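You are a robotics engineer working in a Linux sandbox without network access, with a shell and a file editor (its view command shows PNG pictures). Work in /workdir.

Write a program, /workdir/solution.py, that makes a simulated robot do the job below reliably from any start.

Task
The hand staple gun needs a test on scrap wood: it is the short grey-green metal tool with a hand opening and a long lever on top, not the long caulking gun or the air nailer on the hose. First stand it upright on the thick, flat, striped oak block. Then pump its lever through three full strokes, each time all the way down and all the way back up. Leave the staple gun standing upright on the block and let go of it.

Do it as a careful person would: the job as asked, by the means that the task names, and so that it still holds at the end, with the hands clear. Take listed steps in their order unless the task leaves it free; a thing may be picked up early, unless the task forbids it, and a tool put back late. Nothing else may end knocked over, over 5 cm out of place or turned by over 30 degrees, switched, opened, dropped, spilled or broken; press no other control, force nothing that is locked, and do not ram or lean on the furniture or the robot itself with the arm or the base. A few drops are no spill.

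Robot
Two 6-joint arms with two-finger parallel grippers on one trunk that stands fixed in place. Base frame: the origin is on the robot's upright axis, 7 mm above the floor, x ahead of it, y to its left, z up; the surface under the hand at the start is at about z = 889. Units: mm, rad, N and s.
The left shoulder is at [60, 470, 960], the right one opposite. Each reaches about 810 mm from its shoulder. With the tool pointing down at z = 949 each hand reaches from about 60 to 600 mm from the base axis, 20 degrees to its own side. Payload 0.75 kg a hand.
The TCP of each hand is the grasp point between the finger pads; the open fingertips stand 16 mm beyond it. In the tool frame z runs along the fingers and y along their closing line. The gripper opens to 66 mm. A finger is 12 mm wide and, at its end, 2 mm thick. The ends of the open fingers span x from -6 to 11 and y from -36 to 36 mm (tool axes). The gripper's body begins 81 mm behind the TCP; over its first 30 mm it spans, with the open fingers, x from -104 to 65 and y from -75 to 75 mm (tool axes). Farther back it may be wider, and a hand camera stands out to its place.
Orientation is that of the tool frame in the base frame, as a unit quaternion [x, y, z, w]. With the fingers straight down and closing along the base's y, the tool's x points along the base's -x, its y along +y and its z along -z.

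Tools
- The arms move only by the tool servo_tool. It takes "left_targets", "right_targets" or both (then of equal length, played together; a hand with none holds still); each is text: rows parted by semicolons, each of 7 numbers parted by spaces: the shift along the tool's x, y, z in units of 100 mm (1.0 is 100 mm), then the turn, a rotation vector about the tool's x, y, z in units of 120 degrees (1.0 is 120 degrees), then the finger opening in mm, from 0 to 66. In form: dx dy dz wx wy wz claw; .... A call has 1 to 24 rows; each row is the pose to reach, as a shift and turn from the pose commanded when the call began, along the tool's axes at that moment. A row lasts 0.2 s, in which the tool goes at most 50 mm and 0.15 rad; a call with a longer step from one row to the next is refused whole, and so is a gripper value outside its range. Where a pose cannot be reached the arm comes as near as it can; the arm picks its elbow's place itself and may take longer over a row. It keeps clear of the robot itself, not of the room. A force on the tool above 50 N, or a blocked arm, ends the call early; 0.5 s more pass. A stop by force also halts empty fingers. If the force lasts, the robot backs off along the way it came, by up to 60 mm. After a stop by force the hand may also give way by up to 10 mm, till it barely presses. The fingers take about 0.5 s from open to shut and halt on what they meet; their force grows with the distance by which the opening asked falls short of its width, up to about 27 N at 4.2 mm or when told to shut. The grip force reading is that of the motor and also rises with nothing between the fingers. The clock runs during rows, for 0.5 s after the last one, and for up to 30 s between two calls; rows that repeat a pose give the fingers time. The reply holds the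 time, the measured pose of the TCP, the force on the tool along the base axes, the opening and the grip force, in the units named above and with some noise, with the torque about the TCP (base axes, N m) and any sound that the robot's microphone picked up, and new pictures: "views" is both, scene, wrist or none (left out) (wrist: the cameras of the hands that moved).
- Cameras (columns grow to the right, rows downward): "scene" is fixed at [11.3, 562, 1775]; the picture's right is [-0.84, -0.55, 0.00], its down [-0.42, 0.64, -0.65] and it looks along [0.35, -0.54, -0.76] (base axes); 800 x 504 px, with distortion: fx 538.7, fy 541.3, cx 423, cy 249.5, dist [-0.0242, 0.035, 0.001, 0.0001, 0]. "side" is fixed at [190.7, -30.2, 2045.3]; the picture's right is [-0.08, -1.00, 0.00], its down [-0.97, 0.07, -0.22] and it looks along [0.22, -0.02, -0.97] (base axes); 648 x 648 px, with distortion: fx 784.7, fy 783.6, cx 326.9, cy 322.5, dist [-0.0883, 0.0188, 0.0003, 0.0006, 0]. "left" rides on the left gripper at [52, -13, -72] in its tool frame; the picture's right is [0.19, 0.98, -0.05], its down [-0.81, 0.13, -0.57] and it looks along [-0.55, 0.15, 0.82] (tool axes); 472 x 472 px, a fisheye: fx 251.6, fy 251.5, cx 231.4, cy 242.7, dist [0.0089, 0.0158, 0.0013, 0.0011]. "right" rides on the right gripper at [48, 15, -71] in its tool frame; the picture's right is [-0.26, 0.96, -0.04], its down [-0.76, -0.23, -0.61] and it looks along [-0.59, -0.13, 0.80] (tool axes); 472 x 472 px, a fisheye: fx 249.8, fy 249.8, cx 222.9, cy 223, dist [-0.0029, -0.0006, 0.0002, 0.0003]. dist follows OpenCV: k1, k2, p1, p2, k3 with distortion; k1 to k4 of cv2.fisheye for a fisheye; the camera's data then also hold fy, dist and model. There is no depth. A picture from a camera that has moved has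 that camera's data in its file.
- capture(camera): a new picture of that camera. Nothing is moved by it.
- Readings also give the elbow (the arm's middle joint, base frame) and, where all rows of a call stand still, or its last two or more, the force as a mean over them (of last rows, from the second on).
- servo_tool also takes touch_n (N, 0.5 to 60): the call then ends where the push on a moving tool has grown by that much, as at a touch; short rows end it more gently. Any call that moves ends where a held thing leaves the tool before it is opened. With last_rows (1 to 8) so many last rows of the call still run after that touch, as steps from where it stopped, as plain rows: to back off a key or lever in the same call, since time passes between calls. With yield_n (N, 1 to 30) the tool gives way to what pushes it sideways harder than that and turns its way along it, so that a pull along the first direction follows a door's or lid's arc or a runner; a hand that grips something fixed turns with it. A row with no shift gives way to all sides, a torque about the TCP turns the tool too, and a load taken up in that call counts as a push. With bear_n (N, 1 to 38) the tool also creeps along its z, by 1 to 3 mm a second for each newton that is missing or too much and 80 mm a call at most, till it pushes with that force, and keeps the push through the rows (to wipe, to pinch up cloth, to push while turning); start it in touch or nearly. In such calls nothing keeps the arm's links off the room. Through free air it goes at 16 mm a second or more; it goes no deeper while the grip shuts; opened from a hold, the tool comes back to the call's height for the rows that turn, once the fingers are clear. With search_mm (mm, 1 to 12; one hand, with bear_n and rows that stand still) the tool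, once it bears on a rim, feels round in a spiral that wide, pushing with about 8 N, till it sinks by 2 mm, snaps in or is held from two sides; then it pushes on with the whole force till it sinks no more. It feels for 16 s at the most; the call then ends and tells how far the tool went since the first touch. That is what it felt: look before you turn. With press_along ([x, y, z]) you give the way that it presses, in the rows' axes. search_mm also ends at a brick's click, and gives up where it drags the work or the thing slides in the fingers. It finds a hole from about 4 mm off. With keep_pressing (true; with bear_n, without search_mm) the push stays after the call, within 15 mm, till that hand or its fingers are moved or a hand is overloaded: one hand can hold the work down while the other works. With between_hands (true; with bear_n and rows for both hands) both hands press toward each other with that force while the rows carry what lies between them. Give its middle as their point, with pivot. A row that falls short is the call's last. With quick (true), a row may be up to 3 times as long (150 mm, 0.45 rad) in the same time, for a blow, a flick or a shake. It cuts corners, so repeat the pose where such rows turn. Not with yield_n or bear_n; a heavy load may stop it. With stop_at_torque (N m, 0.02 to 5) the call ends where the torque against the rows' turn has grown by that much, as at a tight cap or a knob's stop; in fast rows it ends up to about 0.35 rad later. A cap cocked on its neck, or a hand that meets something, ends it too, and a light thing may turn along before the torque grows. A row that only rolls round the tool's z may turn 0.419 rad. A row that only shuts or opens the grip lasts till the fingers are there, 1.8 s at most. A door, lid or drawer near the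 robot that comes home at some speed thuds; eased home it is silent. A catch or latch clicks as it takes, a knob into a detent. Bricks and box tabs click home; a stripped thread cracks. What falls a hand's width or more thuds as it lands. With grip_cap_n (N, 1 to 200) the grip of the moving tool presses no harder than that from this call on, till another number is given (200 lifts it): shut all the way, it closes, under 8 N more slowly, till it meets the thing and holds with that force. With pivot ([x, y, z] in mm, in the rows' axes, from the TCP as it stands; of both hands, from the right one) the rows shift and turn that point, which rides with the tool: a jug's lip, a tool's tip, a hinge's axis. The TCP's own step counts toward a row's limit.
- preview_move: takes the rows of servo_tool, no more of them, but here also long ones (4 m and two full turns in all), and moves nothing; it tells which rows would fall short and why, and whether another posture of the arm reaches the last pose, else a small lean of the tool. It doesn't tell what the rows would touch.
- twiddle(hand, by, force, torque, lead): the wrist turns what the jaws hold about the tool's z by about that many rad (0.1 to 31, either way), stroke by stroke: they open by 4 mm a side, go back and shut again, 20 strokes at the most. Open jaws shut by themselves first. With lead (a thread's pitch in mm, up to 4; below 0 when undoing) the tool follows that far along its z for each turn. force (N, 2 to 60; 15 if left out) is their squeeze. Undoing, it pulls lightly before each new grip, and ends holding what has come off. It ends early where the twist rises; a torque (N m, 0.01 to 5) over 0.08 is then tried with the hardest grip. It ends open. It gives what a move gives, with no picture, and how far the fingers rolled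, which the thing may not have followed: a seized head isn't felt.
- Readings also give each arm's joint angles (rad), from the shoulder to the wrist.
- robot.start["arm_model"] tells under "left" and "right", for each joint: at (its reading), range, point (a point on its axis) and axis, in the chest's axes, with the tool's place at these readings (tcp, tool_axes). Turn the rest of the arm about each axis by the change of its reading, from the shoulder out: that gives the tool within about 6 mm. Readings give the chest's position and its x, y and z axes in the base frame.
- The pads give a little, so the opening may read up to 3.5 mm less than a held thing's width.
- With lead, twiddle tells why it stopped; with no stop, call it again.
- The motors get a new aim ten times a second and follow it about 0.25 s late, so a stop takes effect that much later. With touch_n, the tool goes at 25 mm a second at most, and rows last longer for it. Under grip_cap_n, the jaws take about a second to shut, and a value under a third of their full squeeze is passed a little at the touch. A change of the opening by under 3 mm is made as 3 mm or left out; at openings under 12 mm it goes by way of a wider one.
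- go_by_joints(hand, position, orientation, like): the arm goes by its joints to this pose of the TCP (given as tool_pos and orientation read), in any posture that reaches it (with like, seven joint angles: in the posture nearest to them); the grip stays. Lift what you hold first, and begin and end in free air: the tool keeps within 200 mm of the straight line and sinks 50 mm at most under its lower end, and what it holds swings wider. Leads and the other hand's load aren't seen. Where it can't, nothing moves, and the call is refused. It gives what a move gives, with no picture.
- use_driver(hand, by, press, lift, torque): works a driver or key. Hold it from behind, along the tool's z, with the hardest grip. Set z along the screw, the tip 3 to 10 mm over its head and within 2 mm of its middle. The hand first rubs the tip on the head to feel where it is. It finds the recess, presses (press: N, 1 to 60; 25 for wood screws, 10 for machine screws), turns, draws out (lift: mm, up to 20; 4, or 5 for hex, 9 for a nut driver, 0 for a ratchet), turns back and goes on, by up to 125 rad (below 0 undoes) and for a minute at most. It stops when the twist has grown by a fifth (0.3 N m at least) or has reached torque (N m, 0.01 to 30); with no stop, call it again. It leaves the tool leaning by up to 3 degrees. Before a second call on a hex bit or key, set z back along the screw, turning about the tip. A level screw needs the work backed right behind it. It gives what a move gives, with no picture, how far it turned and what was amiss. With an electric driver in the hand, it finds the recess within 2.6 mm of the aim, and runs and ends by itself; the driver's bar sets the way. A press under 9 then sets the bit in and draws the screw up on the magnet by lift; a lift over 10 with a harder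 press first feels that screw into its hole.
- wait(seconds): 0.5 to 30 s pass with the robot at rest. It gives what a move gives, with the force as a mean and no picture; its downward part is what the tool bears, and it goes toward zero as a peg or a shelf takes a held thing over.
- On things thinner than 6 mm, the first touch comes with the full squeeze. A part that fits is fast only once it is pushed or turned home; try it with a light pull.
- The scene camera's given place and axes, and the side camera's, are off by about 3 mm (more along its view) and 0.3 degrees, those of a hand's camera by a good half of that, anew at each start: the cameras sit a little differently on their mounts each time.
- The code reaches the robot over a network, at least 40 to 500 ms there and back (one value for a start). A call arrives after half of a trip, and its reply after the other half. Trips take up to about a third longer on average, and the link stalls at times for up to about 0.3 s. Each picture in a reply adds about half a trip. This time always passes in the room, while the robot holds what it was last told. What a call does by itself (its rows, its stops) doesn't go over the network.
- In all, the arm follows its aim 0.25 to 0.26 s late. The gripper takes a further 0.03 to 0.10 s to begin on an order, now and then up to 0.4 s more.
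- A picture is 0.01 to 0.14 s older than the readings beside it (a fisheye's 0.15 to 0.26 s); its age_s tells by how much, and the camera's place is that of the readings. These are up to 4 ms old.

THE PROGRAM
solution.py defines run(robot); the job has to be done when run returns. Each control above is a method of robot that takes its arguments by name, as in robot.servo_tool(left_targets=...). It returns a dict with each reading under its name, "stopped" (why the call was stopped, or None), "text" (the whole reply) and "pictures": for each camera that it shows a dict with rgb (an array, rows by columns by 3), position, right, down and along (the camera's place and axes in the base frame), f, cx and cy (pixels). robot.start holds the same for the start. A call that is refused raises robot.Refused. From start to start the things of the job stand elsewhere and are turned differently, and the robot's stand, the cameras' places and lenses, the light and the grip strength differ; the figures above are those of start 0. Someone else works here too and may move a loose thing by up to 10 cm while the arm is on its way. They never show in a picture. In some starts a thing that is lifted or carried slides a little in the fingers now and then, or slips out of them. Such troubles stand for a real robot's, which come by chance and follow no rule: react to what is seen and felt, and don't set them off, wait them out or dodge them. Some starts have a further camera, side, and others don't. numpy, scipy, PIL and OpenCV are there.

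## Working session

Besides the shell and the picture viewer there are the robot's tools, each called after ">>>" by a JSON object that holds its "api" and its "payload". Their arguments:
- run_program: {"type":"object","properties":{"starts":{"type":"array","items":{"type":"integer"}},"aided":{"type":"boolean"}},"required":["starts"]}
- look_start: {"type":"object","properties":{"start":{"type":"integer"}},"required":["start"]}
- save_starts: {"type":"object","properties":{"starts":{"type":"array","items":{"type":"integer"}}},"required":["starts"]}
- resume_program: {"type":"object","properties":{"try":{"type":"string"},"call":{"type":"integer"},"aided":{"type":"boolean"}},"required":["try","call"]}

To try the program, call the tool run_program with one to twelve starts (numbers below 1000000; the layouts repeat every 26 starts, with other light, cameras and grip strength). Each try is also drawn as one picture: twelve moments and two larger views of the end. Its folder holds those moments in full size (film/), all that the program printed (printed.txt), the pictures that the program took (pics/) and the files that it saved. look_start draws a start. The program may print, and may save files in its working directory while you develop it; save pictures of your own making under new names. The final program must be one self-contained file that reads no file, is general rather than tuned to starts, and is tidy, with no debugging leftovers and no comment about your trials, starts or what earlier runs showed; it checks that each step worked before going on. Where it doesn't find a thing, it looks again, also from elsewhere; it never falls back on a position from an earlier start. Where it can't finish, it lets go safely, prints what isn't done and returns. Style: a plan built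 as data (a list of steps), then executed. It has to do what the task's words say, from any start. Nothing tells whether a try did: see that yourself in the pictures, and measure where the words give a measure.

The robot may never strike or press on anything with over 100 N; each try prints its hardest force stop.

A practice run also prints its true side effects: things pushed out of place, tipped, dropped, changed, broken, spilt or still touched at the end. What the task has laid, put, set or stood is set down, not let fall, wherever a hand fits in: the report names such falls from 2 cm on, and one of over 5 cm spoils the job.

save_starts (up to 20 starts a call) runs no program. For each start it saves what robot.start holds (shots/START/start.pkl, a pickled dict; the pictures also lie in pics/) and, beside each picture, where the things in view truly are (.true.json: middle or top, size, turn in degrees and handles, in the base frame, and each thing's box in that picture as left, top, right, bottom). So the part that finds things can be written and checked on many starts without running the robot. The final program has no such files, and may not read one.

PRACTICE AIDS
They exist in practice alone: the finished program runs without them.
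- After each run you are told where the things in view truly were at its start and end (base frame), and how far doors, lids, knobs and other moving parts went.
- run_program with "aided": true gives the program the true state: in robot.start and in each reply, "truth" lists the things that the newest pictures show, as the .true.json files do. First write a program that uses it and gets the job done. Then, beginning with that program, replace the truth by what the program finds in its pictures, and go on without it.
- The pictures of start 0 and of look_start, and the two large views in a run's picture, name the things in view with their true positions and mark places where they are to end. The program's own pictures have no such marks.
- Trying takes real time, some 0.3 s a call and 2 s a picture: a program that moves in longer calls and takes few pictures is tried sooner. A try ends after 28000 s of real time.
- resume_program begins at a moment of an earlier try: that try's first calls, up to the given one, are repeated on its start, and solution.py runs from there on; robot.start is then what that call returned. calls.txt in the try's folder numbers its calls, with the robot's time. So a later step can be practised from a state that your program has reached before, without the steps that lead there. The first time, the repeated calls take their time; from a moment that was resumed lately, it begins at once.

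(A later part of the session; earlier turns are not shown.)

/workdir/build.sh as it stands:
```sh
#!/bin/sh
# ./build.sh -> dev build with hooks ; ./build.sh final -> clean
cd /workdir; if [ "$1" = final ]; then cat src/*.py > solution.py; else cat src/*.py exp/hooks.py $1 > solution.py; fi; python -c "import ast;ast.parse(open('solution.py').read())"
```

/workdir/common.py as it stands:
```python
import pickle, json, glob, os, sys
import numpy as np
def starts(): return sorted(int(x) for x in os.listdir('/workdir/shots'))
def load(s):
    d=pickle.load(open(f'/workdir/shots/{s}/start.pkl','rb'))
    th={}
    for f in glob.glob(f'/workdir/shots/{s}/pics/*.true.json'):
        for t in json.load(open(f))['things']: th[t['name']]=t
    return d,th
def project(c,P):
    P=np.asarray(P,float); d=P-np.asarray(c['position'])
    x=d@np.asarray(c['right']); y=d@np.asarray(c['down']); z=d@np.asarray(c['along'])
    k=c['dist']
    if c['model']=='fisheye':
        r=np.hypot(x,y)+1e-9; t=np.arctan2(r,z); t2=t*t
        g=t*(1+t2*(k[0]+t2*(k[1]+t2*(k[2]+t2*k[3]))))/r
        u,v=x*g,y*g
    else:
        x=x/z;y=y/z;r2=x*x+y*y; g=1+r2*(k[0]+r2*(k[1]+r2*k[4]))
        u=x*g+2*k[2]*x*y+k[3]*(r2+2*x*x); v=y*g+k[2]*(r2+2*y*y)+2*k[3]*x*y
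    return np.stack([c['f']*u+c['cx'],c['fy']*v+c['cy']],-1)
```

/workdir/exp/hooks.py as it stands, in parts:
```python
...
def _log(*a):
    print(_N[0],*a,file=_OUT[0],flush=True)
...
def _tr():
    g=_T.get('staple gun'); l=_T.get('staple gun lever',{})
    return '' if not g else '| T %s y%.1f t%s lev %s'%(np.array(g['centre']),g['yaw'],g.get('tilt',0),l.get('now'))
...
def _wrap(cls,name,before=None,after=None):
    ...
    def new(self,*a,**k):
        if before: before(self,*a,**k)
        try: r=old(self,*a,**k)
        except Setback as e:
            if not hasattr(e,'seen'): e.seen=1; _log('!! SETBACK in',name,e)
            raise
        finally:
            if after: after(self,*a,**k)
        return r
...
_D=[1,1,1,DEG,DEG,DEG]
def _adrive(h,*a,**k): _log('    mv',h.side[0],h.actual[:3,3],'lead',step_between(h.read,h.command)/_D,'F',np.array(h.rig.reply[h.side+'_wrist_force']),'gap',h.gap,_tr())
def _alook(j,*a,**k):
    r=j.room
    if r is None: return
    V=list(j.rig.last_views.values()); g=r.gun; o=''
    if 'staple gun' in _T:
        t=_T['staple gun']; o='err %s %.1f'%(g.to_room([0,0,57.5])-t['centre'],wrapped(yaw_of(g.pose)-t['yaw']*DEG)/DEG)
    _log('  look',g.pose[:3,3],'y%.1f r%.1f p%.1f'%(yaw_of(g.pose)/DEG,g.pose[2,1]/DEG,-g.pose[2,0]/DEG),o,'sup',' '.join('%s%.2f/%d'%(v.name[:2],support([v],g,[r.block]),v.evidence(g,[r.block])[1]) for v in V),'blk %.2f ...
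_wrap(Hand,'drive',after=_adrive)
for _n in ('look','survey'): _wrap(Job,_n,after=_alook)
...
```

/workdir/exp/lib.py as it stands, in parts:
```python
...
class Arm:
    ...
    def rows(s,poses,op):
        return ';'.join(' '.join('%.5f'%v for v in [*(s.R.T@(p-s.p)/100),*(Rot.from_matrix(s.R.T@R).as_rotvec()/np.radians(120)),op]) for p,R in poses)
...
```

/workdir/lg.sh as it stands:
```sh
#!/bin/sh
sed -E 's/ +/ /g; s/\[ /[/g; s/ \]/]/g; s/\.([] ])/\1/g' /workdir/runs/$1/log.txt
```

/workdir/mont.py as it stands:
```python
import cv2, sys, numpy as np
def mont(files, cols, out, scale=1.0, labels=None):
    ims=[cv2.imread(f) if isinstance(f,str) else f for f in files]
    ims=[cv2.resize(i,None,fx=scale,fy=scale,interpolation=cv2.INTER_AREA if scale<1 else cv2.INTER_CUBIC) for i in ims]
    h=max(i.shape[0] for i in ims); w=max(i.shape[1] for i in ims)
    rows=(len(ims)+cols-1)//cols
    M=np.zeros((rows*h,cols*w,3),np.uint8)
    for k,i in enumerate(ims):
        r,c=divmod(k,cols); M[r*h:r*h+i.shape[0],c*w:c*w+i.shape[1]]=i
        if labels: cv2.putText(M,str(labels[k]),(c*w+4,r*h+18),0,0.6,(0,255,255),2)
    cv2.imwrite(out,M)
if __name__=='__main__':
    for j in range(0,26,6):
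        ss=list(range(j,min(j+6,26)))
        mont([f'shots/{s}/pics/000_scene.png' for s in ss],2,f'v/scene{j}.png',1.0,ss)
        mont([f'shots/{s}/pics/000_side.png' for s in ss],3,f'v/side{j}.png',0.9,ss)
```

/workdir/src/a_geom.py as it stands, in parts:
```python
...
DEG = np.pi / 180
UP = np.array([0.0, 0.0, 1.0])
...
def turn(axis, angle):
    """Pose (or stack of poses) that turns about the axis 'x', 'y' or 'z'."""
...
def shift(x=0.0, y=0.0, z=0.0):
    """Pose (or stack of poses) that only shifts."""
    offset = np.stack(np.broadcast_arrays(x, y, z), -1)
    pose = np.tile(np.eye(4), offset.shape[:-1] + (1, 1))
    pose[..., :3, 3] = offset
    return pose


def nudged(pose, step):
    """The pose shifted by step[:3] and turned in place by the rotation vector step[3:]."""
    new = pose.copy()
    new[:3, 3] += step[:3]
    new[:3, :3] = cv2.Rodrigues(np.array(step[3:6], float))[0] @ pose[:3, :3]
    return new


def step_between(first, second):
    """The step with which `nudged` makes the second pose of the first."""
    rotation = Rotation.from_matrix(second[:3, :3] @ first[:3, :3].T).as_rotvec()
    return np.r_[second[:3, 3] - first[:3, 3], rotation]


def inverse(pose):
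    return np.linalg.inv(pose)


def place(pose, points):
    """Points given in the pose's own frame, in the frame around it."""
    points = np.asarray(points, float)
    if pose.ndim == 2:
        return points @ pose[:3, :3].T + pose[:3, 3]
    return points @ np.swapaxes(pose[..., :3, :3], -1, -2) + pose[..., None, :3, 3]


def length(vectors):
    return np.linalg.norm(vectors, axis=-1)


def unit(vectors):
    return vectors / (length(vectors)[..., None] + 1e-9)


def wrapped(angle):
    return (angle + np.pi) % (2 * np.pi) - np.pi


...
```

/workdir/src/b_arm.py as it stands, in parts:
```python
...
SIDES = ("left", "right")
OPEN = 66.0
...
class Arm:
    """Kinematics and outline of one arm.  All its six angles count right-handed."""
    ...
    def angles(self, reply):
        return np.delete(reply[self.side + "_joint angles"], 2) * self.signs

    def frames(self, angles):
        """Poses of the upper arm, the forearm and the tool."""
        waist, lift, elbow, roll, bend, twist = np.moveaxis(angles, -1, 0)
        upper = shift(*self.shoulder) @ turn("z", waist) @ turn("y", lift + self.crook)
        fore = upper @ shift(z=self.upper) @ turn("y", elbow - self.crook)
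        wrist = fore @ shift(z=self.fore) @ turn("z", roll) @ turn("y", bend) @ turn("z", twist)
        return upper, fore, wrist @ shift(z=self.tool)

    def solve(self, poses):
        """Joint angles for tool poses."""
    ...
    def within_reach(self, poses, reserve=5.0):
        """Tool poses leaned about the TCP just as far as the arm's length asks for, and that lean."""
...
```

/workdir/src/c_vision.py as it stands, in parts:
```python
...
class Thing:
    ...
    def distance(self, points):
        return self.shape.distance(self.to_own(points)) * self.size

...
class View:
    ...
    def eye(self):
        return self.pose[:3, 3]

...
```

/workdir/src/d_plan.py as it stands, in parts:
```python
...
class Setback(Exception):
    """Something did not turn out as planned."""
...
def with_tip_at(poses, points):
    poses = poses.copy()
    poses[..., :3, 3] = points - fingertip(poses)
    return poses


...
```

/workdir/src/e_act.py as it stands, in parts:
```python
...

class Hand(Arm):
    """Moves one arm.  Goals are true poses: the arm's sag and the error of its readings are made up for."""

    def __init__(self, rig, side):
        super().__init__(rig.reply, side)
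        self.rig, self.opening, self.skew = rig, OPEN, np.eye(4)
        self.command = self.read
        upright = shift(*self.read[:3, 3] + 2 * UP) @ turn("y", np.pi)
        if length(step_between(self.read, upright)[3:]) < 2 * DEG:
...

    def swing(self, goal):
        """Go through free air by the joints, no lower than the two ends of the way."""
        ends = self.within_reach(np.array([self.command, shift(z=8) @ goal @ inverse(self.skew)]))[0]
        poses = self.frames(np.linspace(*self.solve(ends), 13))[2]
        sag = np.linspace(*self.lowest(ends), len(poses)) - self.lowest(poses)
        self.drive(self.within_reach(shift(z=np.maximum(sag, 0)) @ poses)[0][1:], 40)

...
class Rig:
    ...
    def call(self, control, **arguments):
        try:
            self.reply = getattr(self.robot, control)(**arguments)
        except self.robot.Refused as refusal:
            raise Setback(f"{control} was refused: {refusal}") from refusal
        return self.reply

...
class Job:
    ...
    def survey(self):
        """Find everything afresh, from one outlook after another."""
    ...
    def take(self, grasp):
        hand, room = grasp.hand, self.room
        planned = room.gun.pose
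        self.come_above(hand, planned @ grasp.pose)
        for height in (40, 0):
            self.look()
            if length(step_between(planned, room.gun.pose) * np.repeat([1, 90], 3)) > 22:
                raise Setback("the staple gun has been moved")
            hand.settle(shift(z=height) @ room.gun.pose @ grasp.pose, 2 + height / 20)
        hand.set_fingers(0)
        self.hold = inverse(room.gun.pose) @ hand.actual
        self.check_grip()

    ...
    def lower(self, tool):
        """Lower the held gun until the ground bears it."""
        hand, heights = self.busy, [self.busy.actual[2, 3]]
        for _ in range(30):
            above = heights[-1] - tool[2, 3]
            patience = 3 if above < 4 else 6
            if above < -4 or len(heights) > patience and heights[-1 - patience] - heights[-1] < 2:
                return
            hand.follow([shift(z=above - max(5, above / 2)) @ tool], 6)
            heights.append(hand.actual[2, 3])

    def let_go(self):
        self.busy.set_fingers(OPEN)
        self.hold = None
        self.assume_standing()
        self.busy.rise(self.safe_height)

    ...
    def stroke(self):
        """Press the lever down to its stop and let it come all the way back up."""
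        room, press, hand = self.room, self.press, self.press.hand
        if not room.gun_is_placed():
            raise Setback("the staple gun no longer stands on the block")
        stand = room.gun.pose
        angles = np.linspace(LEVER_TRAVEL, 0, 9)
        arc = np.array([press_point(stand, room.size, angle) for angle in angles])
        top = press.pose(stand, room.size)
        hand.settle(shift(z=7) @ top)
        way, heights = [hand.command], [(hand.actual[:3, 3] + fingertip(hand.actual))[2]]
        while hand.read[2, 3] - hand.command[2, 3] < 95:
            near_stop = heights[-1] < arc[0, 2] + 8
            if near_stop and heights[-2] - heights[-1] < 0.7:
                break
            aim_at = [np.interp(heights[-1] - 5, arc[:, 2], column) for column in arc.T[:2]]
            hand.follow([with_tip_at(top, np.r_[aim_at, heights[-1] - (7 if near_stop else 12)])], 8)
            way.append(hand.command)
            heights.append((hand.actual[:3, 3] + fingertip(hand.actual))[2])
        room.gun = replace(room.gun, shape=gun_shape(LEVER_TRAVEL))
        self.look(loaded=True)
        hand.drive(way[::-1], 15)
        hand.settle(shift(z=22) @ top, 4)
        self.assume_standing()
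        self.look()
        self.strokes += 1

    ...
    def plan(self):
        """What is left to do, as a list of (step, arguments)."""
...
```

```bash
cd /workdir && ls runs/008_start1 runs/009_start0; for r in 008_start1 008_start19; do echo $r; ./lg.sh $r | tail -12 | cut -c1-150; tail -3 runs/$r/calls.txt | cut -c1-400; cat runs/$r/printed.txt | tail -3; done
```

```text
runs/008_start1:
calls.txt
film
film.png
log.txt
pics
printed.txt
solution.py

runs/009_start0:
calls.txt
film
film.png
log.txt
pics
printed.txt
rec.pkl
solution.py
008_start1
71 mv l [489.6 95.6 1003.6] lead [-0.9 -3.5 5.3 -0.6 -0.6 -0.4] F [-24.4 21.4 -10.2] gap 65.6 | T [481 101 942] y-36.0 t0 lev -0.0
72 mv l [490.1 94.5 1000.8] lead [-0.6 -2.2 4.9 -0.5 -0.7 -0.2] F [-20.2 19.5 -9] gap 65.6 | T [481 101 942] y-36.0 t0 lev -0.0
73 mv l [490.6 94 999.2] lead [-1.1 -1.7 6.6 -0.8 -0.6 -0.2] F [13.5 -10.6 12.7] gap 24.0 | T [480 100 942] y-36.0 t0 lev -0.0
73 STEP carry Llift x8 p8 [482.5 103 881.2 -96] cpu 34
74 mv l [489.2 94.4 1000.6] lead [0.2 -2 17.2 -1.6 -1.5 -0] F [-25.4 23.3 -17.5] gap 24.0 | T [479 100 943] y-36.0 t1 lev -0.0
75 mv l [492.7 92.3 1009.4] lead [-0.4 -0.7 22 -2.1 -1.9 -0] F [-6.2 5.9 -8.9] gap 24.0 | T [483 97 951] y-36.0 t1 lev -0.0
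76 mv l [491 93.3 1008] lead [-0.8 0 25.2 -2.4 -1.9 0.1] F [-17.7 15.3 -16.6] gap 24.0 | T [481 98 950] y-36.0 t1 lev -0.0
77 mv l [490.6 93 1011.6] lead [-0.8 1 24.8 -2.3 -1.8 0.2] F [-3.3 1.5 -7.7] gap 24.0 | T [481 97 953] y-36.0 t1 lev -0.0
82 look [483.6 96.6 892.7] y-36.1 r-0.3 p-0.9 err [2 0.4 -1.2] -0.1 sup sc0.86/68 si0.69/14 le0.87/47 ri0.81/65 blk 0.94 skew [1.8 2.3 -3.8 2.6 -1.8 0
83 mv l [489.7 92.4 1001.6] lead [-1 2.3 37.4 -2.6 -3 -0.3] F [25.8 -21.6 2.1] gap 24.0 | T [480 101 942] y-53.0 t0 lev -0.0
84 !! SETBACK in drive the left arm was stopped: stopped in row 1 (left hand): the force on the tool passed its limit at 50 N (the readings are from a
84 mv l [490 94 1000.5] lead [0 0 0 0 0 0] F [-25.6 21.1 -14.8] gap 24.0 | T [481 103 942] y-53.0 t0 lev -0.0
82 105.0 s capture
83 107.4 s servo_tool
84 108.7 s servo_tool
Not done: the left arm was stopped: stopped in row 1 (left hand): the force on the tool passed its limit at 50 N (the readings are from after the stop); the commanded pose is now the measured one
008_start19
22 mv l [528.1 75.7 913.7] lead [0.2 -2.6 0.1 0 -0.5 0.3] F [3 -2.1 3.7] gap 66.0 | T [538 74 862] y-11.0 t0 lev -0.0
23 mv l [528.2 75.8 916.5] lead [0.9 -3 1.9 -0.2 -0.8 0.2] F [-21.9 21.4 -4.4] gap 66.0 | T [538 74 862] y-11.0 t0 lev -0.0
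24 mv l [529.3 75.5 918.4] lead [-0.2 -2.7 0 -0.3 -0.5 0.1] F [-1.5 1.8 2.7] gap 23.7 | T [538 74 862] y-11.0 t0 lev -0.0
24 STEP carry Llift x-6 p16f [444.7 31.2 803.3 -108] cpu 38
25 mv l [527.3 76.4 919.5] lead [1.7 -3.5 11 -0.8 -1.4 -0.2] F [-26.3 23.3 -11.5] gap 23.7 | T [536 75 863] y-11.0 t0 lev -0.0
26 mv l [530.6 73.3 930.7] lead [2.3 -2.1 13.7 -0.9 -1.9 -0.2] F [-27 24.8 -12.1] gap 23.7 | T [540 72 874] y-11.0 t0 lev -0.0
31 look [537.7 70.9 814.3] y-10.2 r-0.6 p-1.0 err [-3.1 -0.4 -5.1] 0.8 sup sc0.84/111 si0.71/25 le0.75/92 ri0.77/41 blk 0.95 skew [-5.8 4.7 -2.2 0.6 1
32 mv l [516.8 82 922.8] lead [-0.4 -1.7 29.4 -1.7 -2.4 0.1] F [18.6 -17.3 -4.5] gap 23.7 | T [527 83 862] y1.0 t1 lev -0.0
33 mv l [512.2 83.9 923.3] lead [1.4 -3.3 44.2 -2.9 -3.6 0] F [36 -34.8 -2.8] gap 23.7 | T [523 85 862] y2.0 t2 lev -0.0
34 mv l [513.9 81.9 934] lead [1.5 -2.8 48.1 -3.4 -4 -0] F [35 -33.7 -4.6] gap 23.7 | T [525 82 873] y2.0 t1 lev -0.0
35 !! SETBACK in drive the left arm was stopped: stopped in row 4 (left hand): the force on the tool passed its limit at 50 N (the readings are from a
35 mv l [506.3 84.5 923.1] lead [0 0 0 0 0 0] F [-6.5 5.9 -4.1] gap 23.7 | T [517 87 862] y9.0 t2 lev -0.0
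33 66.2 s servo_tool
34 67.5 s servo_tool
35 68.9 s servo_tool
Not done: the left arm was stopped: stopped in row 4 (left hand): the force on the tool passed its limit at 50 N (the readings are from after the stop); the commanded pose is now the measured one
```

```bash
cd /workdir && cat > t_tau.py <<'E'
from dev import *
np.set_printoptions(suppress=True,precision=1,linewidth=200)
def taus(a,q,F,T):
    P=a.frames(q)[2]; J=np.array([step_between(P,a.frames(q+1e-5*e)[2])/1e-5 for e in np.eye(6)]); J[:,:3]/=1000
    return J@np.r_[F,T]
if __name__=='__main__':
  d,_=load(12)
  for f in ('12','19'):
    o=pickle.load(open(f'runs/010_start{f}/id.pkl','rb'))
    for side in SIDES:
      a=Arm(d,side); rows=[r for r in o if r[0]==side]
      for k in range(3):
        print(f,side,k,' | '.join('%s %s %s'%(n,np.degrees(q-b)[1:3],taus(a,b,F,T)[1:3]) for s,n,q,_,b,F,T in rows[18*k+2:18*k+9:2]))
  L=pickle.load(open('runs/009_start0/rec.pkl','rb')); a=Arm(L[0][2],'right')
  for i,(n,k,rep) in enumerate(L):
    if n=='servo_tool' and 'right_targets' in k and rep['right_opening']<40:
        q=a.angles(rep); print(i,np.degrees(q[1:3]),taus(a,q,rep['right_wrist_force'],rep['right_torque'])[1:3],round(length(np.array(rep['right_wrist_force']))))
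E
python t_tau.py | sed -E 's/ +/ /g; s/\[ /[/g'
```

```text
12 left 0 1-2 [-2. -0.1] [1.8 -0.4] | 1+2 [-0.1 -0.2] [-1.9 -0.9] | 2-2 [-0.3 -0.9] [2.3 5.4] | 2+2 [-0.4 -0. ] [-1.2 -0.8]
12 left 1 1-2 [-2.6 0. ] [-0.5 -4.5] | 1+2 [-0.5 -0.4] [2.7 6. ] | 2-2 [-0.9 -0.5] [0.5 1.5] | 2+2 [-0.8 0.2] [-3.4 -3.5]
12 left 2 1-2 [-3.2 0.2] [6.2 4. ] | 1+2 [-0.3 -0.9] [1.9 4.1] | 2-2 [-1.8 -1.2] [2.1 0.8] | 2+2 [-1.1 -0.8] [2.7 3.4]
12 right 0 1-2 [-1.8 -0.3] [-0.2 -4.5] | 1+2 [0. -0.6] [-0.4 1.4] | 2-2 [-0.3 -0.6] [2.6 6.1] | 2+2 [-0.4 -0. ] [-2. -2.8]
12 right 1 1-2 [-2.6 -0.1] [-1.5 -5.8] | 1+2 [-0.2 -0.2] [-2.8 -1.9] | 2-2 [-1. -0.8] [3.6 5.5] | 2+2 [-1.5 0.2] [-1.9 -3.4]
12 right 2 1-2 [-3.4 0.2] [5.6 3.5] | 1+2 [-0.9 0.3] [0.5 2.8] | 2-2 [-1.2 -0.5] [1.1 1.7] | 2+2 [-1.2 -0.1] [-2.9 -3.1]
19 left 0 1-2 [-1.9 -0.1] [1.3 -1.1] | 1+2 [-0.1 -0.3] [0.2 2. ] | 2-2 [-0.2 -0.5] [0.2 2.1] | 2+2 [-0.2 -0. ] [-2. -2.3]
19 left 1 1-2 [-2.8 -0.3] [4.3 2.1] | 1+2 [-0.2 -0.6] [-0.9 1.1] | 2-2 [-0.7 -0.4] [0.5 2.6] | 2+2 [-0.7 -0.1] [0.6 2.3]
19 left 2 1-2 [-3. 0.1] [3.1 0.1] | 1+2 [0.1 -1.7] [1.1 3.2] | 2-2 [-2.2 -1.6] [2.8 -0. ] | 2+2 [-2.4 -0.5] [0.4 -1.6]
19 right 0 1-2 [-1.7 -0.4] [0.5 -1.7] | 1+2 [-0.1 -0.5] [-0.2 1.6] | 2-2 [-0.4 -0.6] [3.2 6.5] | 2+2 [-0.4 -0.1] [-1.7 -2.6]
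19 right 1 1-2 [-2.6 -0.3] [4.7 3.2] | 1+2 [-0.2 -0.5] [-1.8 -0.4] | 2-2 [-0.7 -0.4] [3.9 6.9] | 2+2 [-0.9 0.2] [-1.1 -0.6]
19 right 2 1-2 [-2.4 -0.6] [-0.5 -3.6] | 1+2 [-0.6 -0.1] [-0.8 0.9] | 2-2 [-1.3 0.8] [-0.7 0.1] | 2+2 [-2.3 -0.8] [1.1 -1.4]
29 [49. 39.5] [-0.1 -0.4] 2
30 [48.9 38.1] [8.9 9.6] 34
31 [48.9 35.9] [4.3 5.8] 24
32 [49.4 35.9] [6.5 8.3] 36
33 [49.4 35.9] [0.5 -0.4] 7
34 [49.5 38.6] [-0.5 -4.5] 34
35 [49.4 37.6] [9.5 9.6] 32
36 [49.3 35.4] [7.2 8. ] 30
37 [49.4 36.7] [1.9 -1.2] 21
43 [41.2 53.7] [4.7 -3.3] 39
44 [41.1 54. ] [7.5 -0.7] 34
```

```bash
cd /workdir
python - <<'E'
s=open('src/e_act.py').read()
a=s.index('class Hand(Arm)'); b=s.index('    def swing(self')
new='''class Stopped(Setback):
    """The robot ended a move early."""


class Hand(Arm):
    """Moves one arm.  Goals are true poses: the arm's lag and the error of its readings are made up for.

    The shoulder has much friction, so the arm hangs far lower under its command while the shoulder
    lifts than while it yields.  `sags` holds both, empty and loaded, in rad for each mm of reach."""

    def __init__(self, rig, side):
        super().__init__(rig.reply, side)
        self.rig, self.opening, self.skew = rig, OPEN, np.eye(4)
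        self.sags = {False: np.array([0.5, 4.8]) * DEG / 1000, True: np.array([1.7, 6.6]) * DEG / 1000}
        self.loaded = False
        self.command = self.read
        upright = shift(*self.read[:3, 3] + 2 * UP) @ turn("y", np.pi)
        if length(step_between(self.read, upright)[3:]) < 2 * DEG:
            self.command = upright

    @property
    def read(self):
        return self.pose(self.rig.reply)

    @property
    def actual(self):
        return self.read @ self.skew

    @property
    def gap(self):
        return self.rig.reply[self.side + "_opening"]

    @property
    def lag(self):
        return wrapped(self.solve(self.command) - self.solve(self.read))

    @property
    def sag(self):
        return -self.lag[1] - self.lag[2] / 2

    def outward(self, pose):
        return (pose[:3, 3] - self.shoulder) * [1, 1, 0]

    def lowest(self, poses):
        return place(poses, self.hull)[..., 2].min(-1)

    def drive(self, commands, pace):
        """Run through commanded poses at up to `pace` mm a row."""
        poses, previous = [], self.command
        for command in commands:
            step = step_between(previous, command)
            count = int(max(length(step[:3]) / pace, length(step[3:]) / min(pace / 130, 0.12))) + 1
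            poses += [nudged(previous, step * (k + 1) / count) for k in range(count)]
            previous = command
        poses = self.within_reach(np.array(poses))[0]
        for first in range(0, len(poses), 24):
            part = poses[first:first + 24]
            steps = inverse(self.command) @ part
            rows = np.c_[steps[:, :3, 3] / 100, Rotation.from_matrix(steps[:, :3, :3]).as_rotvec() / (120 * DEG),
                         np.full(len(part), self.opening)]
            text = "; ".join(" ".join(f"{value:.6f}" for value in row) for row in rows)
            reply = self.rig.call("servo_tool", **{self.side + "_targets": text})
            if reply["stopped"] or "out of reach" in reply["text"]:
                self.command = self.read
                raise Stopped(f"the {self.side} arm did not get there: {reply['stopped'] or 'out of reach'}")
            self.command = part[-1]

    def push(self, goal, pace=8):
        """A short move that may be in touch with something: the lag stays as it is."""
        self.drive([nudged(goal @ inverse(self.skew), step_between(self.read, self.command))], pace)

    def follow(self, goals, pace=15):
        """Go through the goals in free air."""
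        sags, lag = self.sags[self.loaded], self.lag + [0, self.sag, 0, 0, 0, 0]
        commands, previous, lifting = [], self.read, None
        for goal in self.within_reach(np.array(goals) @ inverse(self.skew))[0]:
            lift, wanted, nearer = self.solve(np.array([previous, goal, shift(*-unit(self.outward(goal))) @ goal]))[:, 1]
            inward = (wanted - lift) / (nearer - wanted)
            was_lifting, lifting = lifting, float(inward > 0)
            if abs(inward) < 2.5:       # rather that much off than start the shoulder
                goal = shift(*inward * unit(self.outward(goal))) @ goal
                lifting = 0.7 if goal[2, 3] > previous[2, 3] else 0.3
            for pose in (goal,) if lifting == was_lifting else (previous, goal):
                sag = np.interp(lifting, (0, 1), sags) * length(self.outward(pose))
                commands.append(self.frames(self.solve(pose) + lag - [0, sag, 0, 0, 0, 0])[2])
            previous = goal
        self.drive(commands, pace)
        if lifting in (0, 1):
            sags[int(lifting)] = self.sag / length(self.outward(self.read))

    def settle(self, goal, tolerance=3.0):
        """Go to the goal and correct until the readings agree with it."""
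        for _ in range(5):
            self.follow([goal])
            miss = length(goal[:3, 3] - self.actual[:3, 3])
            if miss < tolerance:
                return
        if miss > tolerance + 4:
            raise Setback(f"the {self.side} hand is held up")

'''
s=s[:a]+new+s[b:]
s=s.replace("hand.follow([shift(z=above - max(5, above / 2)) @ tool], 6)","hand.push(shift(z=above - max(5, above / 2)) @ tool, 6)")
s=s.replace("hand.follow([with_tip_at(top, np.r_[aim_at, heights[-1] - (7 if near_stop else 12)])], 8)","hand.push(with_tip_at(top, np.r_[aim_at, heights[-1] - (7 if near_stop else 12)]))")
s=s.replace("2 + height / 20)","3 + height / 20)")
open('src/e_act.py','w').write(s)
h=open('exp/hooks.py').read()
a=h.index('def _adrive'); b=h.index('def _alook')
h=h[:a]+'''_G=[None]
def _bfollow(h,goals,*a,**k): _G[0]=np.array(goals).reshape(-1,4,4)[-1]
def _adrive(h,*a,**k):
    F=np.array(h.rig.reply[h.side+'_wrist_force']); o=unit(h.outward(h.read)); R=np.array([o,np.cross(UP,o),UP])
    _log('    mv',h.side[0],'z%.1f'%h.actual[2,3],'' if _G[0] is None else 'e%s'%(R@(h.actual[:3,3]-_G[0][:3,3])),'q%s'%(h.solve(h.read)[1:3]/DEG-[0,11.3]),'sag%.1f'%(h.sag/DEG*1000/length(h.outward(h.read))),'F%d,%d,%d'%tuple(R@F),'g%.0f'%h.gap,_tr()); _G[0]=None
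'''+h[b:]
h=h.replace("_wrap(Hand,'drive',after=_adrive)","_wrap(Hand,'drive',after=_adrive); _wrap(Hand,'follow',before=_bfollow); _wrap(Hand,'push',before=_bfollow)")
h=h.replace("'!! SETBACK in',name,e","'!! SETBACK in',name,str(e)[:130]")
open('exp/hooks.py','w').write(h)
E
cat > exp/e7.py <<'E'


def _run(robot):
    job=Job(robot); job.survey(); step,(g,)=job.plan()[0]; step(g); h=g.hand; h.loaded=True
    def tr(f,*a):
        try: f(*a)
        except Setback: pass
    P=h.actual
    tr(h.settle,shift(z=15)@P); P=shift(z=60)@P; tr(h.settle,P)
    o=unit(h.outward(P)); r=np.arange(0,150.); b=h.solve(shift(*(-r[:,None]*o).T)@P@inverse(h.skew))[:,2]/DEG-11.3
    for bend in (30,37,44,51,58,51,44,37,30,23):
        _log('bend',bend); tr(h.follow,[shift(*-o*np.interp(bend,b,r))@P],10)
    tr(h.settle,shift(z=-48)@P)
    tr(job.lower,shift(z=-60)@P); h.loaded=False; job.let_go()
E
./build.sh exp/e7.py
```

```text
(no output)
```

>>> {"api": "run_program", "payload": {"starts": [1,19,10,5], "aided": true}}

```text
start 1: the program ran to its end; ended at 92 s after 51 calls; force stops 0; side effects: none; picture: runs/011_start1/film.png
truly, at the start (base frame, mm): staple gun middle [521.0, 59.0, 942.0], turned -42.0 degrees; oak worktop offcut middle [548.0, -226.0, 902.0], turned 4.0 degrees; staple gun lever middle [500.0, 78.0, 1020.0], turned to -0.0 degrees (shut 0.0, open 24.0); caulking gun middle [627.0, 492.0, 904.0], turned 9.0 degrees; nozzle cap middle [606.0, 309.0, 910.0], turned 9.0 degrees; caulking gun rod middle [543.0, 721.0, 909.0], slid to 0.0 (shut 0.0, open 139.0)
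truly, at the end (base frame, mm): staple gun middle [519.0, 59.0, 942.0], turned -42.0 degrees; oak worktop offcut middle [548.0, -226.0, 902.0], turned 4.0 degrees; staple gun lever middle [498.0, 78.0, 1020.0], turned to -0.0 degrees (shut 0.0, open 24.0); nozzle cap middle [606.0, 309.0, 910.0], turned 9.0 degrees; shelf cradle middle [762.0, 138.0, 912.0], turned -79.0 degrees; plywood shelf middle [815.0, 98.0, 943.0], turned -50.0 degrees; marking bench drawer middle [575.0, 18.0, 691.0], slid to 26.5 (shut 0.0, open 330.0)
truly, parts that move: staple gun lever turns from 0 (shut) to 24 (open) degrees: -0 at the start, -0 to 1.2 on the way, -0 at the end; caulking gun rod slides from 0 (shut) to 139 (open) mm: 0 at the start, 0 to 0 on the way, 0 at the end; marking bench drawer slides from 0 (shut) to 330 (open) mm: 26.5 at the start, 26.5 to 26.5 on the way, 26.5 at the end; nailer safety nose slides from 0 (shut) to 8 (open) mm: -0 at the start, -0 to -0 on the way, -0 at the end

start 19: the program ran to its end; ended at 104 s after 54 calls; force stops 10, the hardest at 50 N; side effects: none; picture: runs/011_start19/film.png
truly, at the start (base frame, mm): staple gun middle [538.0, 74.0, 862.0], turned -11.0 degrees; oak worktop offcut middle [448.0, -239.0, 825.0], turned -105.0 degrees; staple gun lever middle [513.0, 79.0, 935.0], turned to -0.0 degrees (shut 0.0, open 24.0); nailer safety nose middle [601.0, -210.0, 836.0], slid to -0.0 (shut 0.0, open 8.0); nailer magazine middle [620.0, -340.0, 845.0], slid to 0.0 (shut 0.0, open 105.0)
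truly, at the end (base frame, mm): staple gun middle [538.0, 69.0, 862.0], turned -11.0 degrees; oak worktop offcut middle [448.0, -239.0, 825.0], turned -105.0 degrees; staple gun lever middle [513.0, 74.0, 935.0], turned to -0.0 degrees (shut 0.0, open 24.0); plywood shelf middle [729.0, 109.0, 864.0], turned -96.0 degrees; shelf cradle middle [729.0, 109.0, 835.0], turned -96.0 degrees; nozzle cap middle [584.0, 337.0, 833.0], turned -8.0 degrees; nailer safety nose middle [601.0, -210.0, 836.0], slid to -0.0 (shut 0.0, open 8.0); marking bench drawer middle [544.0, 52.0, 630.0], slid to 0.0 (shut 0.0, open 304.0); nailer trigger middle [690.0, -277.0, 836.0], slid to -0.0 (shut 0.0, open 7.0); brad nailer middle [683.0, -312.0, 836.0], turned 176.0 degrees
truly, parts that move: staple gun lever turns from 0 (shut) to 24 (open) degrees: -0 at the start, -0 to 0.1 on the way, -0 at the end; nailer safety nose slides from 0 (shut) to 8 (open) mm: -0 at the start, -0 to -0 on the way, -0 at the end; nailer magazine slides from 0 (shut) to 105 (open) mm: 0 at the start, 0 to 0 on the way, 0 at the end; marking bench drawer slides from 0 (shut) to 304 (open) mm: 0 at the start, 0 to 0 on the way, 0 at the end; nailer trigger slides from 0 (shut) to 7 (open) mm: -0 at the start, -0 to -0 on the way, -0 at the end

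start 10: the program ran to its end; ended at 102 s after 51 calls; force stops 10, the hardest at 50 N; side effects: none; picture: runs/011_start10/film.png
truly, at the start (base frame, mm): staple gun middle [467.0, 116.0, 982.0], turned -32.0 degrees; oak worktop offcut middle [441.0, -256.0, 940.0], turned -111.0 degrees; staple gun lever middle [442.0, 132.0, 1064.0], turned to -0.0 degrees (shut 0.0, open 24.0); caulking gun middle [645.0, 588.0, 942.0], turned 18.0 degrees; nozzle cap middle [653.0, 396.0, 949.0], turned 18.0 degrees; nailer magazine middle [673.0, -353.0, 963.0], slid to 0.0 (shut 0.0, open 118.0)
truly, at the end (base frame, mm): staple gun middle [466.0, 116.0, 982.0], turned -32.0 degrees; oak worktop offcut middle [441.0, -256.0, 940.0], turned -111.0 degrees; staple gun lever middle [441.0, 132.0, 1064.0], turned to -0.0 degrees (shut 0.0, open 24.0); plywood shelf middle [800.0, 202.0, 983.0], turned -50.0 degrees; nozzle cap middle [653.0, 396.0, 949.0], turned 18.0 degrees; shelf cradle middle [800.0, 202.0, 951.0], turned -50.0 degrees; nailer safety nose middle [645.0, -208.0, 952.0], slid to -0.0 (shut 0.0, open 9.0); marking bench drawer middle [563.0, 85.0, 721.0], slid to 0.0 (shut 0.0, open 344.0)
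truly, parts that move: staple gun lever turns from 0 (shut) to 24 (open) degrees: -0 at the start, -0 to -0 on the way, -0 at the end; nailer magazine slides from 0 (shut) to 118 (open) mm: 0 at the start, 0 to 0 on the way, 0 at the end; nailer safety nose slides from 0 (shut) to 9 (open) mm: -0 at the start, -0 to -0 on the way, -0 at the end; marking bench drawer slides from 0 (shut) to 344 (open) mm: 0 at the start, 0 to 0 on the way, 0 at the end

start 5: the program ran to its end; ended at 87 s after 45 calls; force stops 12, the hardest at 50 N; side effects: none; picture: runs/011_start5/film.png
truly, at the start (base frame, mm): staple gun middle [512.0, 160.0, 839.0], turned 138.0 degrees; oak worktop offcut middle [452.0, -217.0, 803.0], turned 95.0 degrees; staple gun lever middle [531.0, 142.0, 911.0], turned to -0.0 degrees (shut 0.0, open 24.0); caulking gun rod middle [320.0, 656.0, 810.0], slid to 0.0 (shut 0.0, open 127.0); caulking gun trigger middle [451.0, 620.0, 802.0], turned to -0.0 degrees (shut 0.0, open 24.0); caulking gun middle [508.0, 538.0, 805.0], turned 47.0 degrees; backsplash mock-up middle [381.0, 963.0, 834.0], turned -86.0 degrees; nailer safety nose middle [603.0, -140.0, 814.0], slid to -0.0 (shut 0.0, open 8.0)
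truly, at the end (base frame, mm): staple gun middle [507.0, 157.0, 839.0], turned 137.0 degrees; oak worktop offcut middle [452.0, -217.0, 803.0], turned 95.0 degrees; staple gun lever middle [526.0, 139.0, 911.0], turned to -0.0 degrees (shut 0.0, open 24.0); shelf cradle middle [671.0, 193.0, 812.0], turned -86.0 degrees; plywood shelf middle [704.0, 242.0, 840.0], turned -138.0 degrees; nozzle cap middle [595.0, 395.0, 811.0], turned 47.0 degrees; nailer safety nose middle [603.0, -140.0, 814.0], slid to -0.0 (shut 0.0, open 8.0); marking bench drawer middle [501.0, 105.0, 615.0], slid to 0.0 (shut 0.0, open 301.0); caulking gun middle [508.0, 538.0, 805.0], turned 47.0 degrees; clipped lamp splice middle [663.0, 522.0, 797.0], turned -61.0 degrees; nailer trigger middle [701.0, -189.0, 814.0], slid to -0.0 (shut 0.0, open 7.0); brad nailer middle [700.0, -224.0, 814.0], turned -175.0 degrees
truly, parts that move: staple gun lever turns from 0 (shut) to 24 (open) degrees: -0 at the start, -0 to -0 on the way, -0 at the end; caulking gun rod slides from 0 (shut) to 127 (open) mm: 0 at the start, 0 to 0 on the way, 0 at the end; caulking gun trigger turns from 0 (shut) to 24 (open) degrees: -0 at the start, -0 to -0 on the way, -0 at the end; nailer safety nose slides from 0 (shut) to 8 (open) mm: -0 at the start, -0 to -0 on the way, -0 at the end; marking bench drawer slides from 0 (shut) to 301 (open) mm: 0 at the start, 0 to 0 on the way, 0 at the end; nailer trigger slides from 0 (shut) to 7 (open) mm: -0 at the start, -0 to -0 on the way, -0 at the end
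```

```bash
cd /workdir && ./lg.sh 011_start1 | sed 's/| T.*//' | grep -v -e look -e bend | tail -n +4; for s in 10 5; do echo; ./lg.sh 011_start$s | sed 's/| T.*//; s/!! SETBACK in drive the left arm did not get there: stopped in//; s/(left hand).*//' | grep -v -e look -e bend| tail -n +6 | head -22; done
```

```text
8 STEP withdraw cpu 34
9 mv l z1095.6 q[32.1 26.8] sag0.8 F-26,0,-13 g66 
15 mv l z1067.5 e[1.4 -0.1 -1.4] q[38.3 18.9] sag0.8 F-28,-1,-14 g66 
21 mv l z1029.0 e[1.8 -1.1 0.1] q[34 34.4] sag4.9 F31,0,8 g66 
22 mv l z1029.0 q[33.7 34.8] sag4.9 F26,0,5 g24 
23 mv l z1038.5 e[-2.5 -0.1 -5.5] q[34.4 31.7] sag2.5 F-29,-2,-17 g24 
24 mv l z1048.6 e[-1.3 0.1 4.6] q[34.6 29.5] sag4.6 F2,0,-4 g24 
25 mv l z1048.2 e[0.3 0.3 4.1] q[34.5 29.8] sag3.1 F9,0,3 g24 
26 mv l z1038.7 e[-0.4 0.4 -5.3] q[34.6 31.4] sag4.7 F22,1,4 g24 
27 mv l z1045.2 e[-1.9 0.5 1.2] q[34.5 30.4] sag5.1 F-15,0,-15 g24 
28 mv l z1086.3 e[-1.3 0.2 -2.7] q[37 17.8] sag2.9 F-31,-1,-22 g24 
29 mv l z1093.5 e[-2.2 0.5 4.5] q[36.9 16.6] sag4.7 F1,0,-5 g24 
30 mv l z1093.0 e[-1.4 0.7 4] q[36.9 16.8] sag3.3 F-4,0,-4 g24 
31 mv l z1092.6 e[-2.7 -0.5 3.6] q[36.7 17.2] sag3.4 F1,0,-3 g24 
32 mv l z1092.5 e[-2.6 -0.9 3.4] q[37.4 15.8] sag2.2 F-29,-1,-19 g24 
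33 mv l z1090.3 e[1.1 -0.7 1.2] q[29.7 29.7] sag6.4 F36,1,10 g24 
34 mv l z1088.9 e[1.2 -0.9 -0.1] q[25.9 36.2] sag6.6 F33,0,9 g24 
35 mv l z1088.0 e[-0.2 -0.5 -1] q[21.1 44.2] sag6.8 F30,0,7 g24 
36 mv l z1087.4 e[0.9 1.7 -1.6] q[16.6 51.1] sag7.2 F27,0,6 g24 
37 mv l z1087.7 e[-0.6 1.3 -1.3] q[11.7 58] sag7.5 F25,0,3 g24 
38 mv l z1087.6 e[-3 -0.6 -1.4] q[16 52] sag2.2 F-21,0,-16 g24 
39 mv l z1088.1 e[0.4 0.2 -1] q[21.3 43.8] sag2.5 F-24,0,-18 g24 
40 mv l z1088.9 e[-0.1 -0.2 -0.1] q[25.5 36.9] sag2.5 F-26,-1,-20 g24 
41 mv l z1089.1 e[-0 0 0] q[29.3 30.5] sag2.4 F-29,0,-20 g24 
42 mv l z1089.3 e[0.1 -0.2 0.3] q[33.3 23.7] sag2.3 F-31,0,-21 g24 
43 mv l z1050.8 e[1.2 0.1 9.7] q[34.7 28.9] sag0.7 F4,0,5 g24 
44 mv l z1043.2 e[0.5 0.2 2.2] q[34.7 30.4] sag2.4 F13,0,6 g24 
44 STEP lower [466.4 108.9 1029 138.1] cpu 35
45 mv l z1028.5 e[0.7 0.2 -7.6] q[34.6 33.3] sag3.8 F30,0,12 g24 
46 mv l z1027.6 e[0.5 0.2 4] q[33.4 35.7] sag3.1 F29,1,12 g24 
47 mv l z1026.2 e[-0 -0.2 3.6] q[32.5 37.6] sag2.3 F26,1,13 g24 
48 mv l z1028.4 e[-2.8 -0.3 7.2] q[32.4 37.2] sag0.9 F-23,0,-9 g24 
48 STEP let_go cpu 35
49 mv l z1027.5 q[32.6 37.2] sag1.1 F4,1,4 g66 
50 mv l z1051.3 e[-1.1 -0.1 -1.2] q[33.7 30.6] sag0.9 F-27,0,-11 g66 
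51 mv l z1096.7 e[1.5 -1.3 3.5] q[33.6 22.4] sag3.0 F-15,0,-11 g66 

15 mv l z1080.3 e[3 -0.1 1.2] q[38.5 15.9] sag0.3 F-21,1,-8 g66 
21 mv l z1040.5 e[1.3 -0.8 1.4] q[42.8 15] sag0.1 F1,1,4 g66 
22 mv l z1034.8 q[42.9 15.9] sag1.1 F24,0,17 g24 
23 mv l z1038.9 e[1.2 -0.5 -10.9] q[43.1 14.9] sag7.1 F-4,0,-16 g24 
24 mv l z1040.5 e[3.5 -0.3 -9.3] q[43 14.8] sag6.8 F-7,0,-17 g24 
25 mv l z1043.4 e[3.3 -0.8 -6.4] q[43.2 13.8] sag6.3 F-10,0,-17 g24 
26 mv l z1037.5 e[3.7 -0.9 -12.3] q[42.9 15.6] sag7.3 F38,-1,5 g24 
27 mv l z1042.7 e[3.1 -0.4 -7.1] q[43 14.3] sag6.5 F-9,0,-16 g24 
28  row 4 
28 mv l z1036.6 e[5.7 -0 -58.2] q[43.2 15.3] sag-0.0 F-16,0,-11 g24 
29  row 6 
29 mv l z1035.1 e[56.4 0.6 -59.7] q[42.4 16.9] sag-0.0 F-31,0,-16 g24 
30  row 6 
30 mv l z1034.9 e[66.8 0.6 -59.9] q[40.8 20] sag-0.0 F-32,0,-17 g24 
31  row 7 
31 mv l z1034.8 e[78 1.4 -60] q[39.2 22.8] sag-0.0 F-33,0,-16 g24 
32  row 7 
32 mv l z1035.1 e[91.6 1.4 -59.7] q[38 24.9] sag-0.0 F-31,0,-17 g24 
33  row 7 
33 mv l z1035.2 e[107.8 1.8 -59.6] q[36.4 27.8] sag-0.0 F-32,0,-17 g24 
34  row 7 
34 mv l z1035.1 e[80.8 1.9 -59.7] q[34.9 30.4] sag-0.0 F-30,0,-16 g24 

15 mv l z932.7 e[1.4 -0.3 -1] q[37.3 48.6] sag5.0 F29,0,2 g66 
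21 mv l z894.3 e[0.3 1.6 0.6] q[39 53.4] sag0.4 F5,0,5 g66 
22 mv l z891.7 q[39.3 53.4] sag0.9 F8,0,7 g28 
23 mv l z896.4 e[-4.4 0.5 -10.3] q[39.2 52.7] sag8.6 F-3,-1,-17 g28 
24 mv l z901.2 e[-0.8 -0.2 -5.5] q[39.1 51.9] sag9.7 F2,0,-19 g28 
25 mv l z907.5 e[2.3 -1.2 0.8] q[39.1 50.7] sag7.2 F-5,0,-14 g28 
26 mv l z933.3 e[-0.1 -0.6 -18.4] q[38.9 46.1] sag13.3 F22,0,-23 g28 
27  row 3 
27 mv l z932.2 e[-0.1 0.8 -19.5] q[38.9 46.2] sag-0.0 F-9,0,-7 g28 
28  row 7 
28 mv l z929.5 e[-1.5 0.7 -22.2] q[39.2 46.3] sag-0.0 F-12,0,-8 g28 
29  row 6 
29 mv l z922.8 e[-3.6 0.7 -28.9] q[39.5 46.9] sag-0.0 F-12,-1,-7 g28 
30  row 7 
30 mv l z919.1 e[-5.3 0.8 -32.6] q[39.6 47.6] sag-0.0 F-16,0,-7 g28 
31  row 6 
31 mv l z914.7 e[4.8 1.1 -37] q[39.9 47.8] sag-0.0 F-17,0,-8 g28 
32  row 9 
32 mv l z905.3 e[18 1 -46.4] q[39.9 49.7] sag-0.0 F-26,0,-11 g28 
33  row 7 
33 mv l z906.8 e[0.7 1.5 -44.9] q[40 49.1] sag-0.0 F-10,0,-6 g28 
34  row 7 
```

```bash
cd /workdir && cat > t_tau2.py <<'E'
from t_tau import *
def replay(run):
    L=pickle.load(open(f'runs/{run}/rec.pkl','rb')); A={s:Arm(L[0][2],s) for s in SIDES}
    C={s:shift(*A[s].pose(L[0][2])[:3,3]+2*UP)@turn('y',np.pi) for s in SIDES}
    for i,(n,k,rep) in enumerate(L):
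        for s in SIDES:
            if s+'_targets' in k:
                r=np.array(k[s+'_targets'].split(';')[-1].split(),float); D=shift(*r[:3]*100); D[:3,:3]=Rotation.from_rotvec(r[3:6]*120*DEG).as_matrix()
                C[s]=A[s].pose(rep) if rep['stopped'] else C[s]@D
                yield i,A[s],C[s],rep
if __name__=='__main__':
  for run,lo,hi in (('011_start1',33,42),('011_start5',22,27),('011_start10',23,28),('011_start19',22,34)):
    print(run)
    for i,a,C,rep in replay(run):
        if lo<=i<=hi:
            q=a.angles(rep); print(i,(q/DEG)[[1,2,4]],'lag',((a.solve(C)-q)/DEG)[[1,2,4]],'tau',taus(a,q,rep[a.side+'_wrist_force'],rep[a.side+'_torque'])[[1,2,4]],'r%d'%length((C[:3,3]-a.shoulder)[:2]),'STOP' if rep['stopped'] else '')
E
python t_tau2.py | sed -E 's/ +/ /g; s/\[ /[/g'; python - <<'E'
import pickle
L=pickle.load(open('/workdir/runs/011_start5/rec.pkl','rb'))
print(L[26][2]['text'][:420]); print(L[27][2]['text'][:520])
E
```

```text
011_start1
33 [29.9 40.7 100.2] lag [-3.1 -0.5 -0.1] tau [-0.6 -6.7 -7.2] r508 
34 [26. 47.5 97.8] lag [-3.4 0. -0.3] tau [0.1 -6.4 -6.6] r495 
35 [21.2 55.4 94.9] lag [-3.3 -0.1 -0.4] tau [0.9 -5.9 -6. ] r478 
36 [16.7 62.2 92.3] lag [-3.3 -0.1 -0.2] tau [1. -5.6 -5.4] r460 
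37 [11.7 69.4 90.4] lag [-3.1 -0.4 -0.2] tau [2.2 -4.5 -4.7] r438 
38 [16. 63.2 92.3] lag [-0.4 -1.3 -0.1] tau [4.6 8.2 4.5] r466 
39 [21.3 55.1 94.9] lag [-0.6 -1.2 -0.1] tau [5.8 9. 5.2] r487 
40 [25.5 48.2 97.5] lag [-0.7 -1.1 -0.3] tau [6.5 9.2 5.6] r502 
41 [29.4 41.8 99.8] lag [-0.5 -1.6 0.1] tau [6.2 9.1 6.3] r515 
42 [33.4 34.7 102.8] lag [-0.2 -2. 0.5] tau [6.9 9.1 6.6] r525 
011_start5
22 [39.3 64.7 72.5] lag [-0.2 1.1 -1.7] tau [-4.3 -4.2 -1.4] r540 
23 [39.2 63.9 75. ] lag [-4.2 0.7 -2.1] tau [9.1 5.7 0.4] r542 
24 [39.2 63. 75.1] lag [-4.9 0.8 -2.2] tau [9.9 4.8 -0.7] r546 
25 [39.2 61.8 75.7] lag [-3.6 0.9 -2.3] tau [7.9 5.6 1. ] r548 
26 [39. 57.2 82.2] lag [-7.3 1.5 -2.3] tau [11.2 1.3 -4.8] r542 
27 [39.1 57.2 82.1] lag [-0.1 0.3 -0.2] tau [4. 4.2 1.7] r539 STOP
011_start10
23 [43. 26.3 103.4] lag [-3.7 -0.3 -0.5] tau [8.7 5.4 1.2] r549 
24 [43. 26. 103.] lag [-3.7 -0.1 -0.7] tau [8.6 5.6 1.5] r551 
25 [43.1 25.3 103.4] lag [-3.8 0.6 -1. ] tau [8.2 5.8 2.2] r551 
26 [42.9 26.8 102.4] lag [-3.6 -0.9 0.1] tau [0.6 -4.8 -7.1] r550 
27 [43. 25.5 103.3] lag [-3.7 0.5 -0.7] tau [8.1 5.6 1.9] r550 
28 [43. 26.8 102. ] lag [0.2 -0.3 0.1] tau [4.6 4.8 3.4] r558 STOP
011_start19
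22 [50.8 37.1 78.2] lag [-0.8 -0.2 -0.5] tau [-3.1 -5.1 -4.1] r621 
23 [50.8 37.1 78.2] lag [-0.8 -0.2 -0.5] tau [-2.1 -2.9 -2.1] r621 
24 [50.7 35.5 80.5] lag [-3. -1.4 0. ] tau [9.9 6.2 1.4] r620 
25 [50.7 32.7 82.2] lag [-2.5 0.3 -1.3] tau [3.9 0.6 -1.6] r621 
26 [50.7 35.1 80.3] lag [-2.1 -0.4 -0.5] tau [1.3 -2.6 -3.8] r621 
27 [50.7 35. 80.5] lag [-3. -1. -0.1] tau [7.2 3.2 -0.6] r620 
28 [50.7 35. 80.5] lag [-2.7 -1.5 0.3] tau [7.3 3.3 -0.6] r620 
29 [50.7 26.4 86.9] lag [-3.1 -0.5 -0.8] tau [9.1 6.4 2.5] r618 
30 [50.7 30.1 85.8] lag [0.1 -0.2 0.2] tau [9.3 10.3 7.5] r612 STOP
31 [50.8 31.6 85.6] lag [0. 0. 0.] tau [8.3 9.7 7.1] r609 STOP
32 [51. 34.5 84.5] lag [0.3 -0.5 0.3] tau [5.8 6.1 4. ] r605 STOP
33 [50.9 36.2 84.4] lag [0.1 -0.3 0.2] tau [7. 9.3 6.8] r600 STOP
34 [50.1 37.7 83.7] lag [0.2 -0.4 0.3] tau [6.3 8.8 6.6] r598 STOP
time_s: 56.6
left_tool_pos: [502.3, 161.7, 924.1]
left_orientation: [0.381, 0.924, -0.022, 0.011]
left_wrist_force: [18.2, -13.3, -23.0]
left_torque: [-0.3, -0.3, 0.0]
left_opening: 27.9
left_grip_force: 33.3
left_joint angles: [0.595, 0.681, 0.0, 0.998, 0.038, 1.435, -0.194]
left_elbow: [254.8, 337.9, 1155.9]
right_tool_pos: [316.8, -390.4, 1308.9]
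right_orientation: [-0.324, 0.901, 0.105, 0.268]
right_wrist_force: 
time_s: 57.8
left_tool_pos: [503.1, 162.9, 923.0]
left_orientation: [0.38, 0.925, -0.02, 0.011]
left_wrist_force: [-7.9, 6.1, -7.4]
left_torque: [-0.3, -0.24, 0.02]
left_opening: 27.9
left_grip_force: 32.8
left_joint angles: [0.593, 0.682, 0.0, 0.998, 0.035, 1.433, -0.19]
left_elbow: [255.1, 338.3, 1155.0]
right_tool_pos: [316.6, -390.3, 1308.7]
right_orientation: [-0.324, 0.901, 0.105, 0.268]
right_wrist_force: [-0.4, -1.4, -5.7]
right_torque: [0.1, -0.3, -0.06]
right_opening: 65.9
right_grip_force: 0.2
right_join
```

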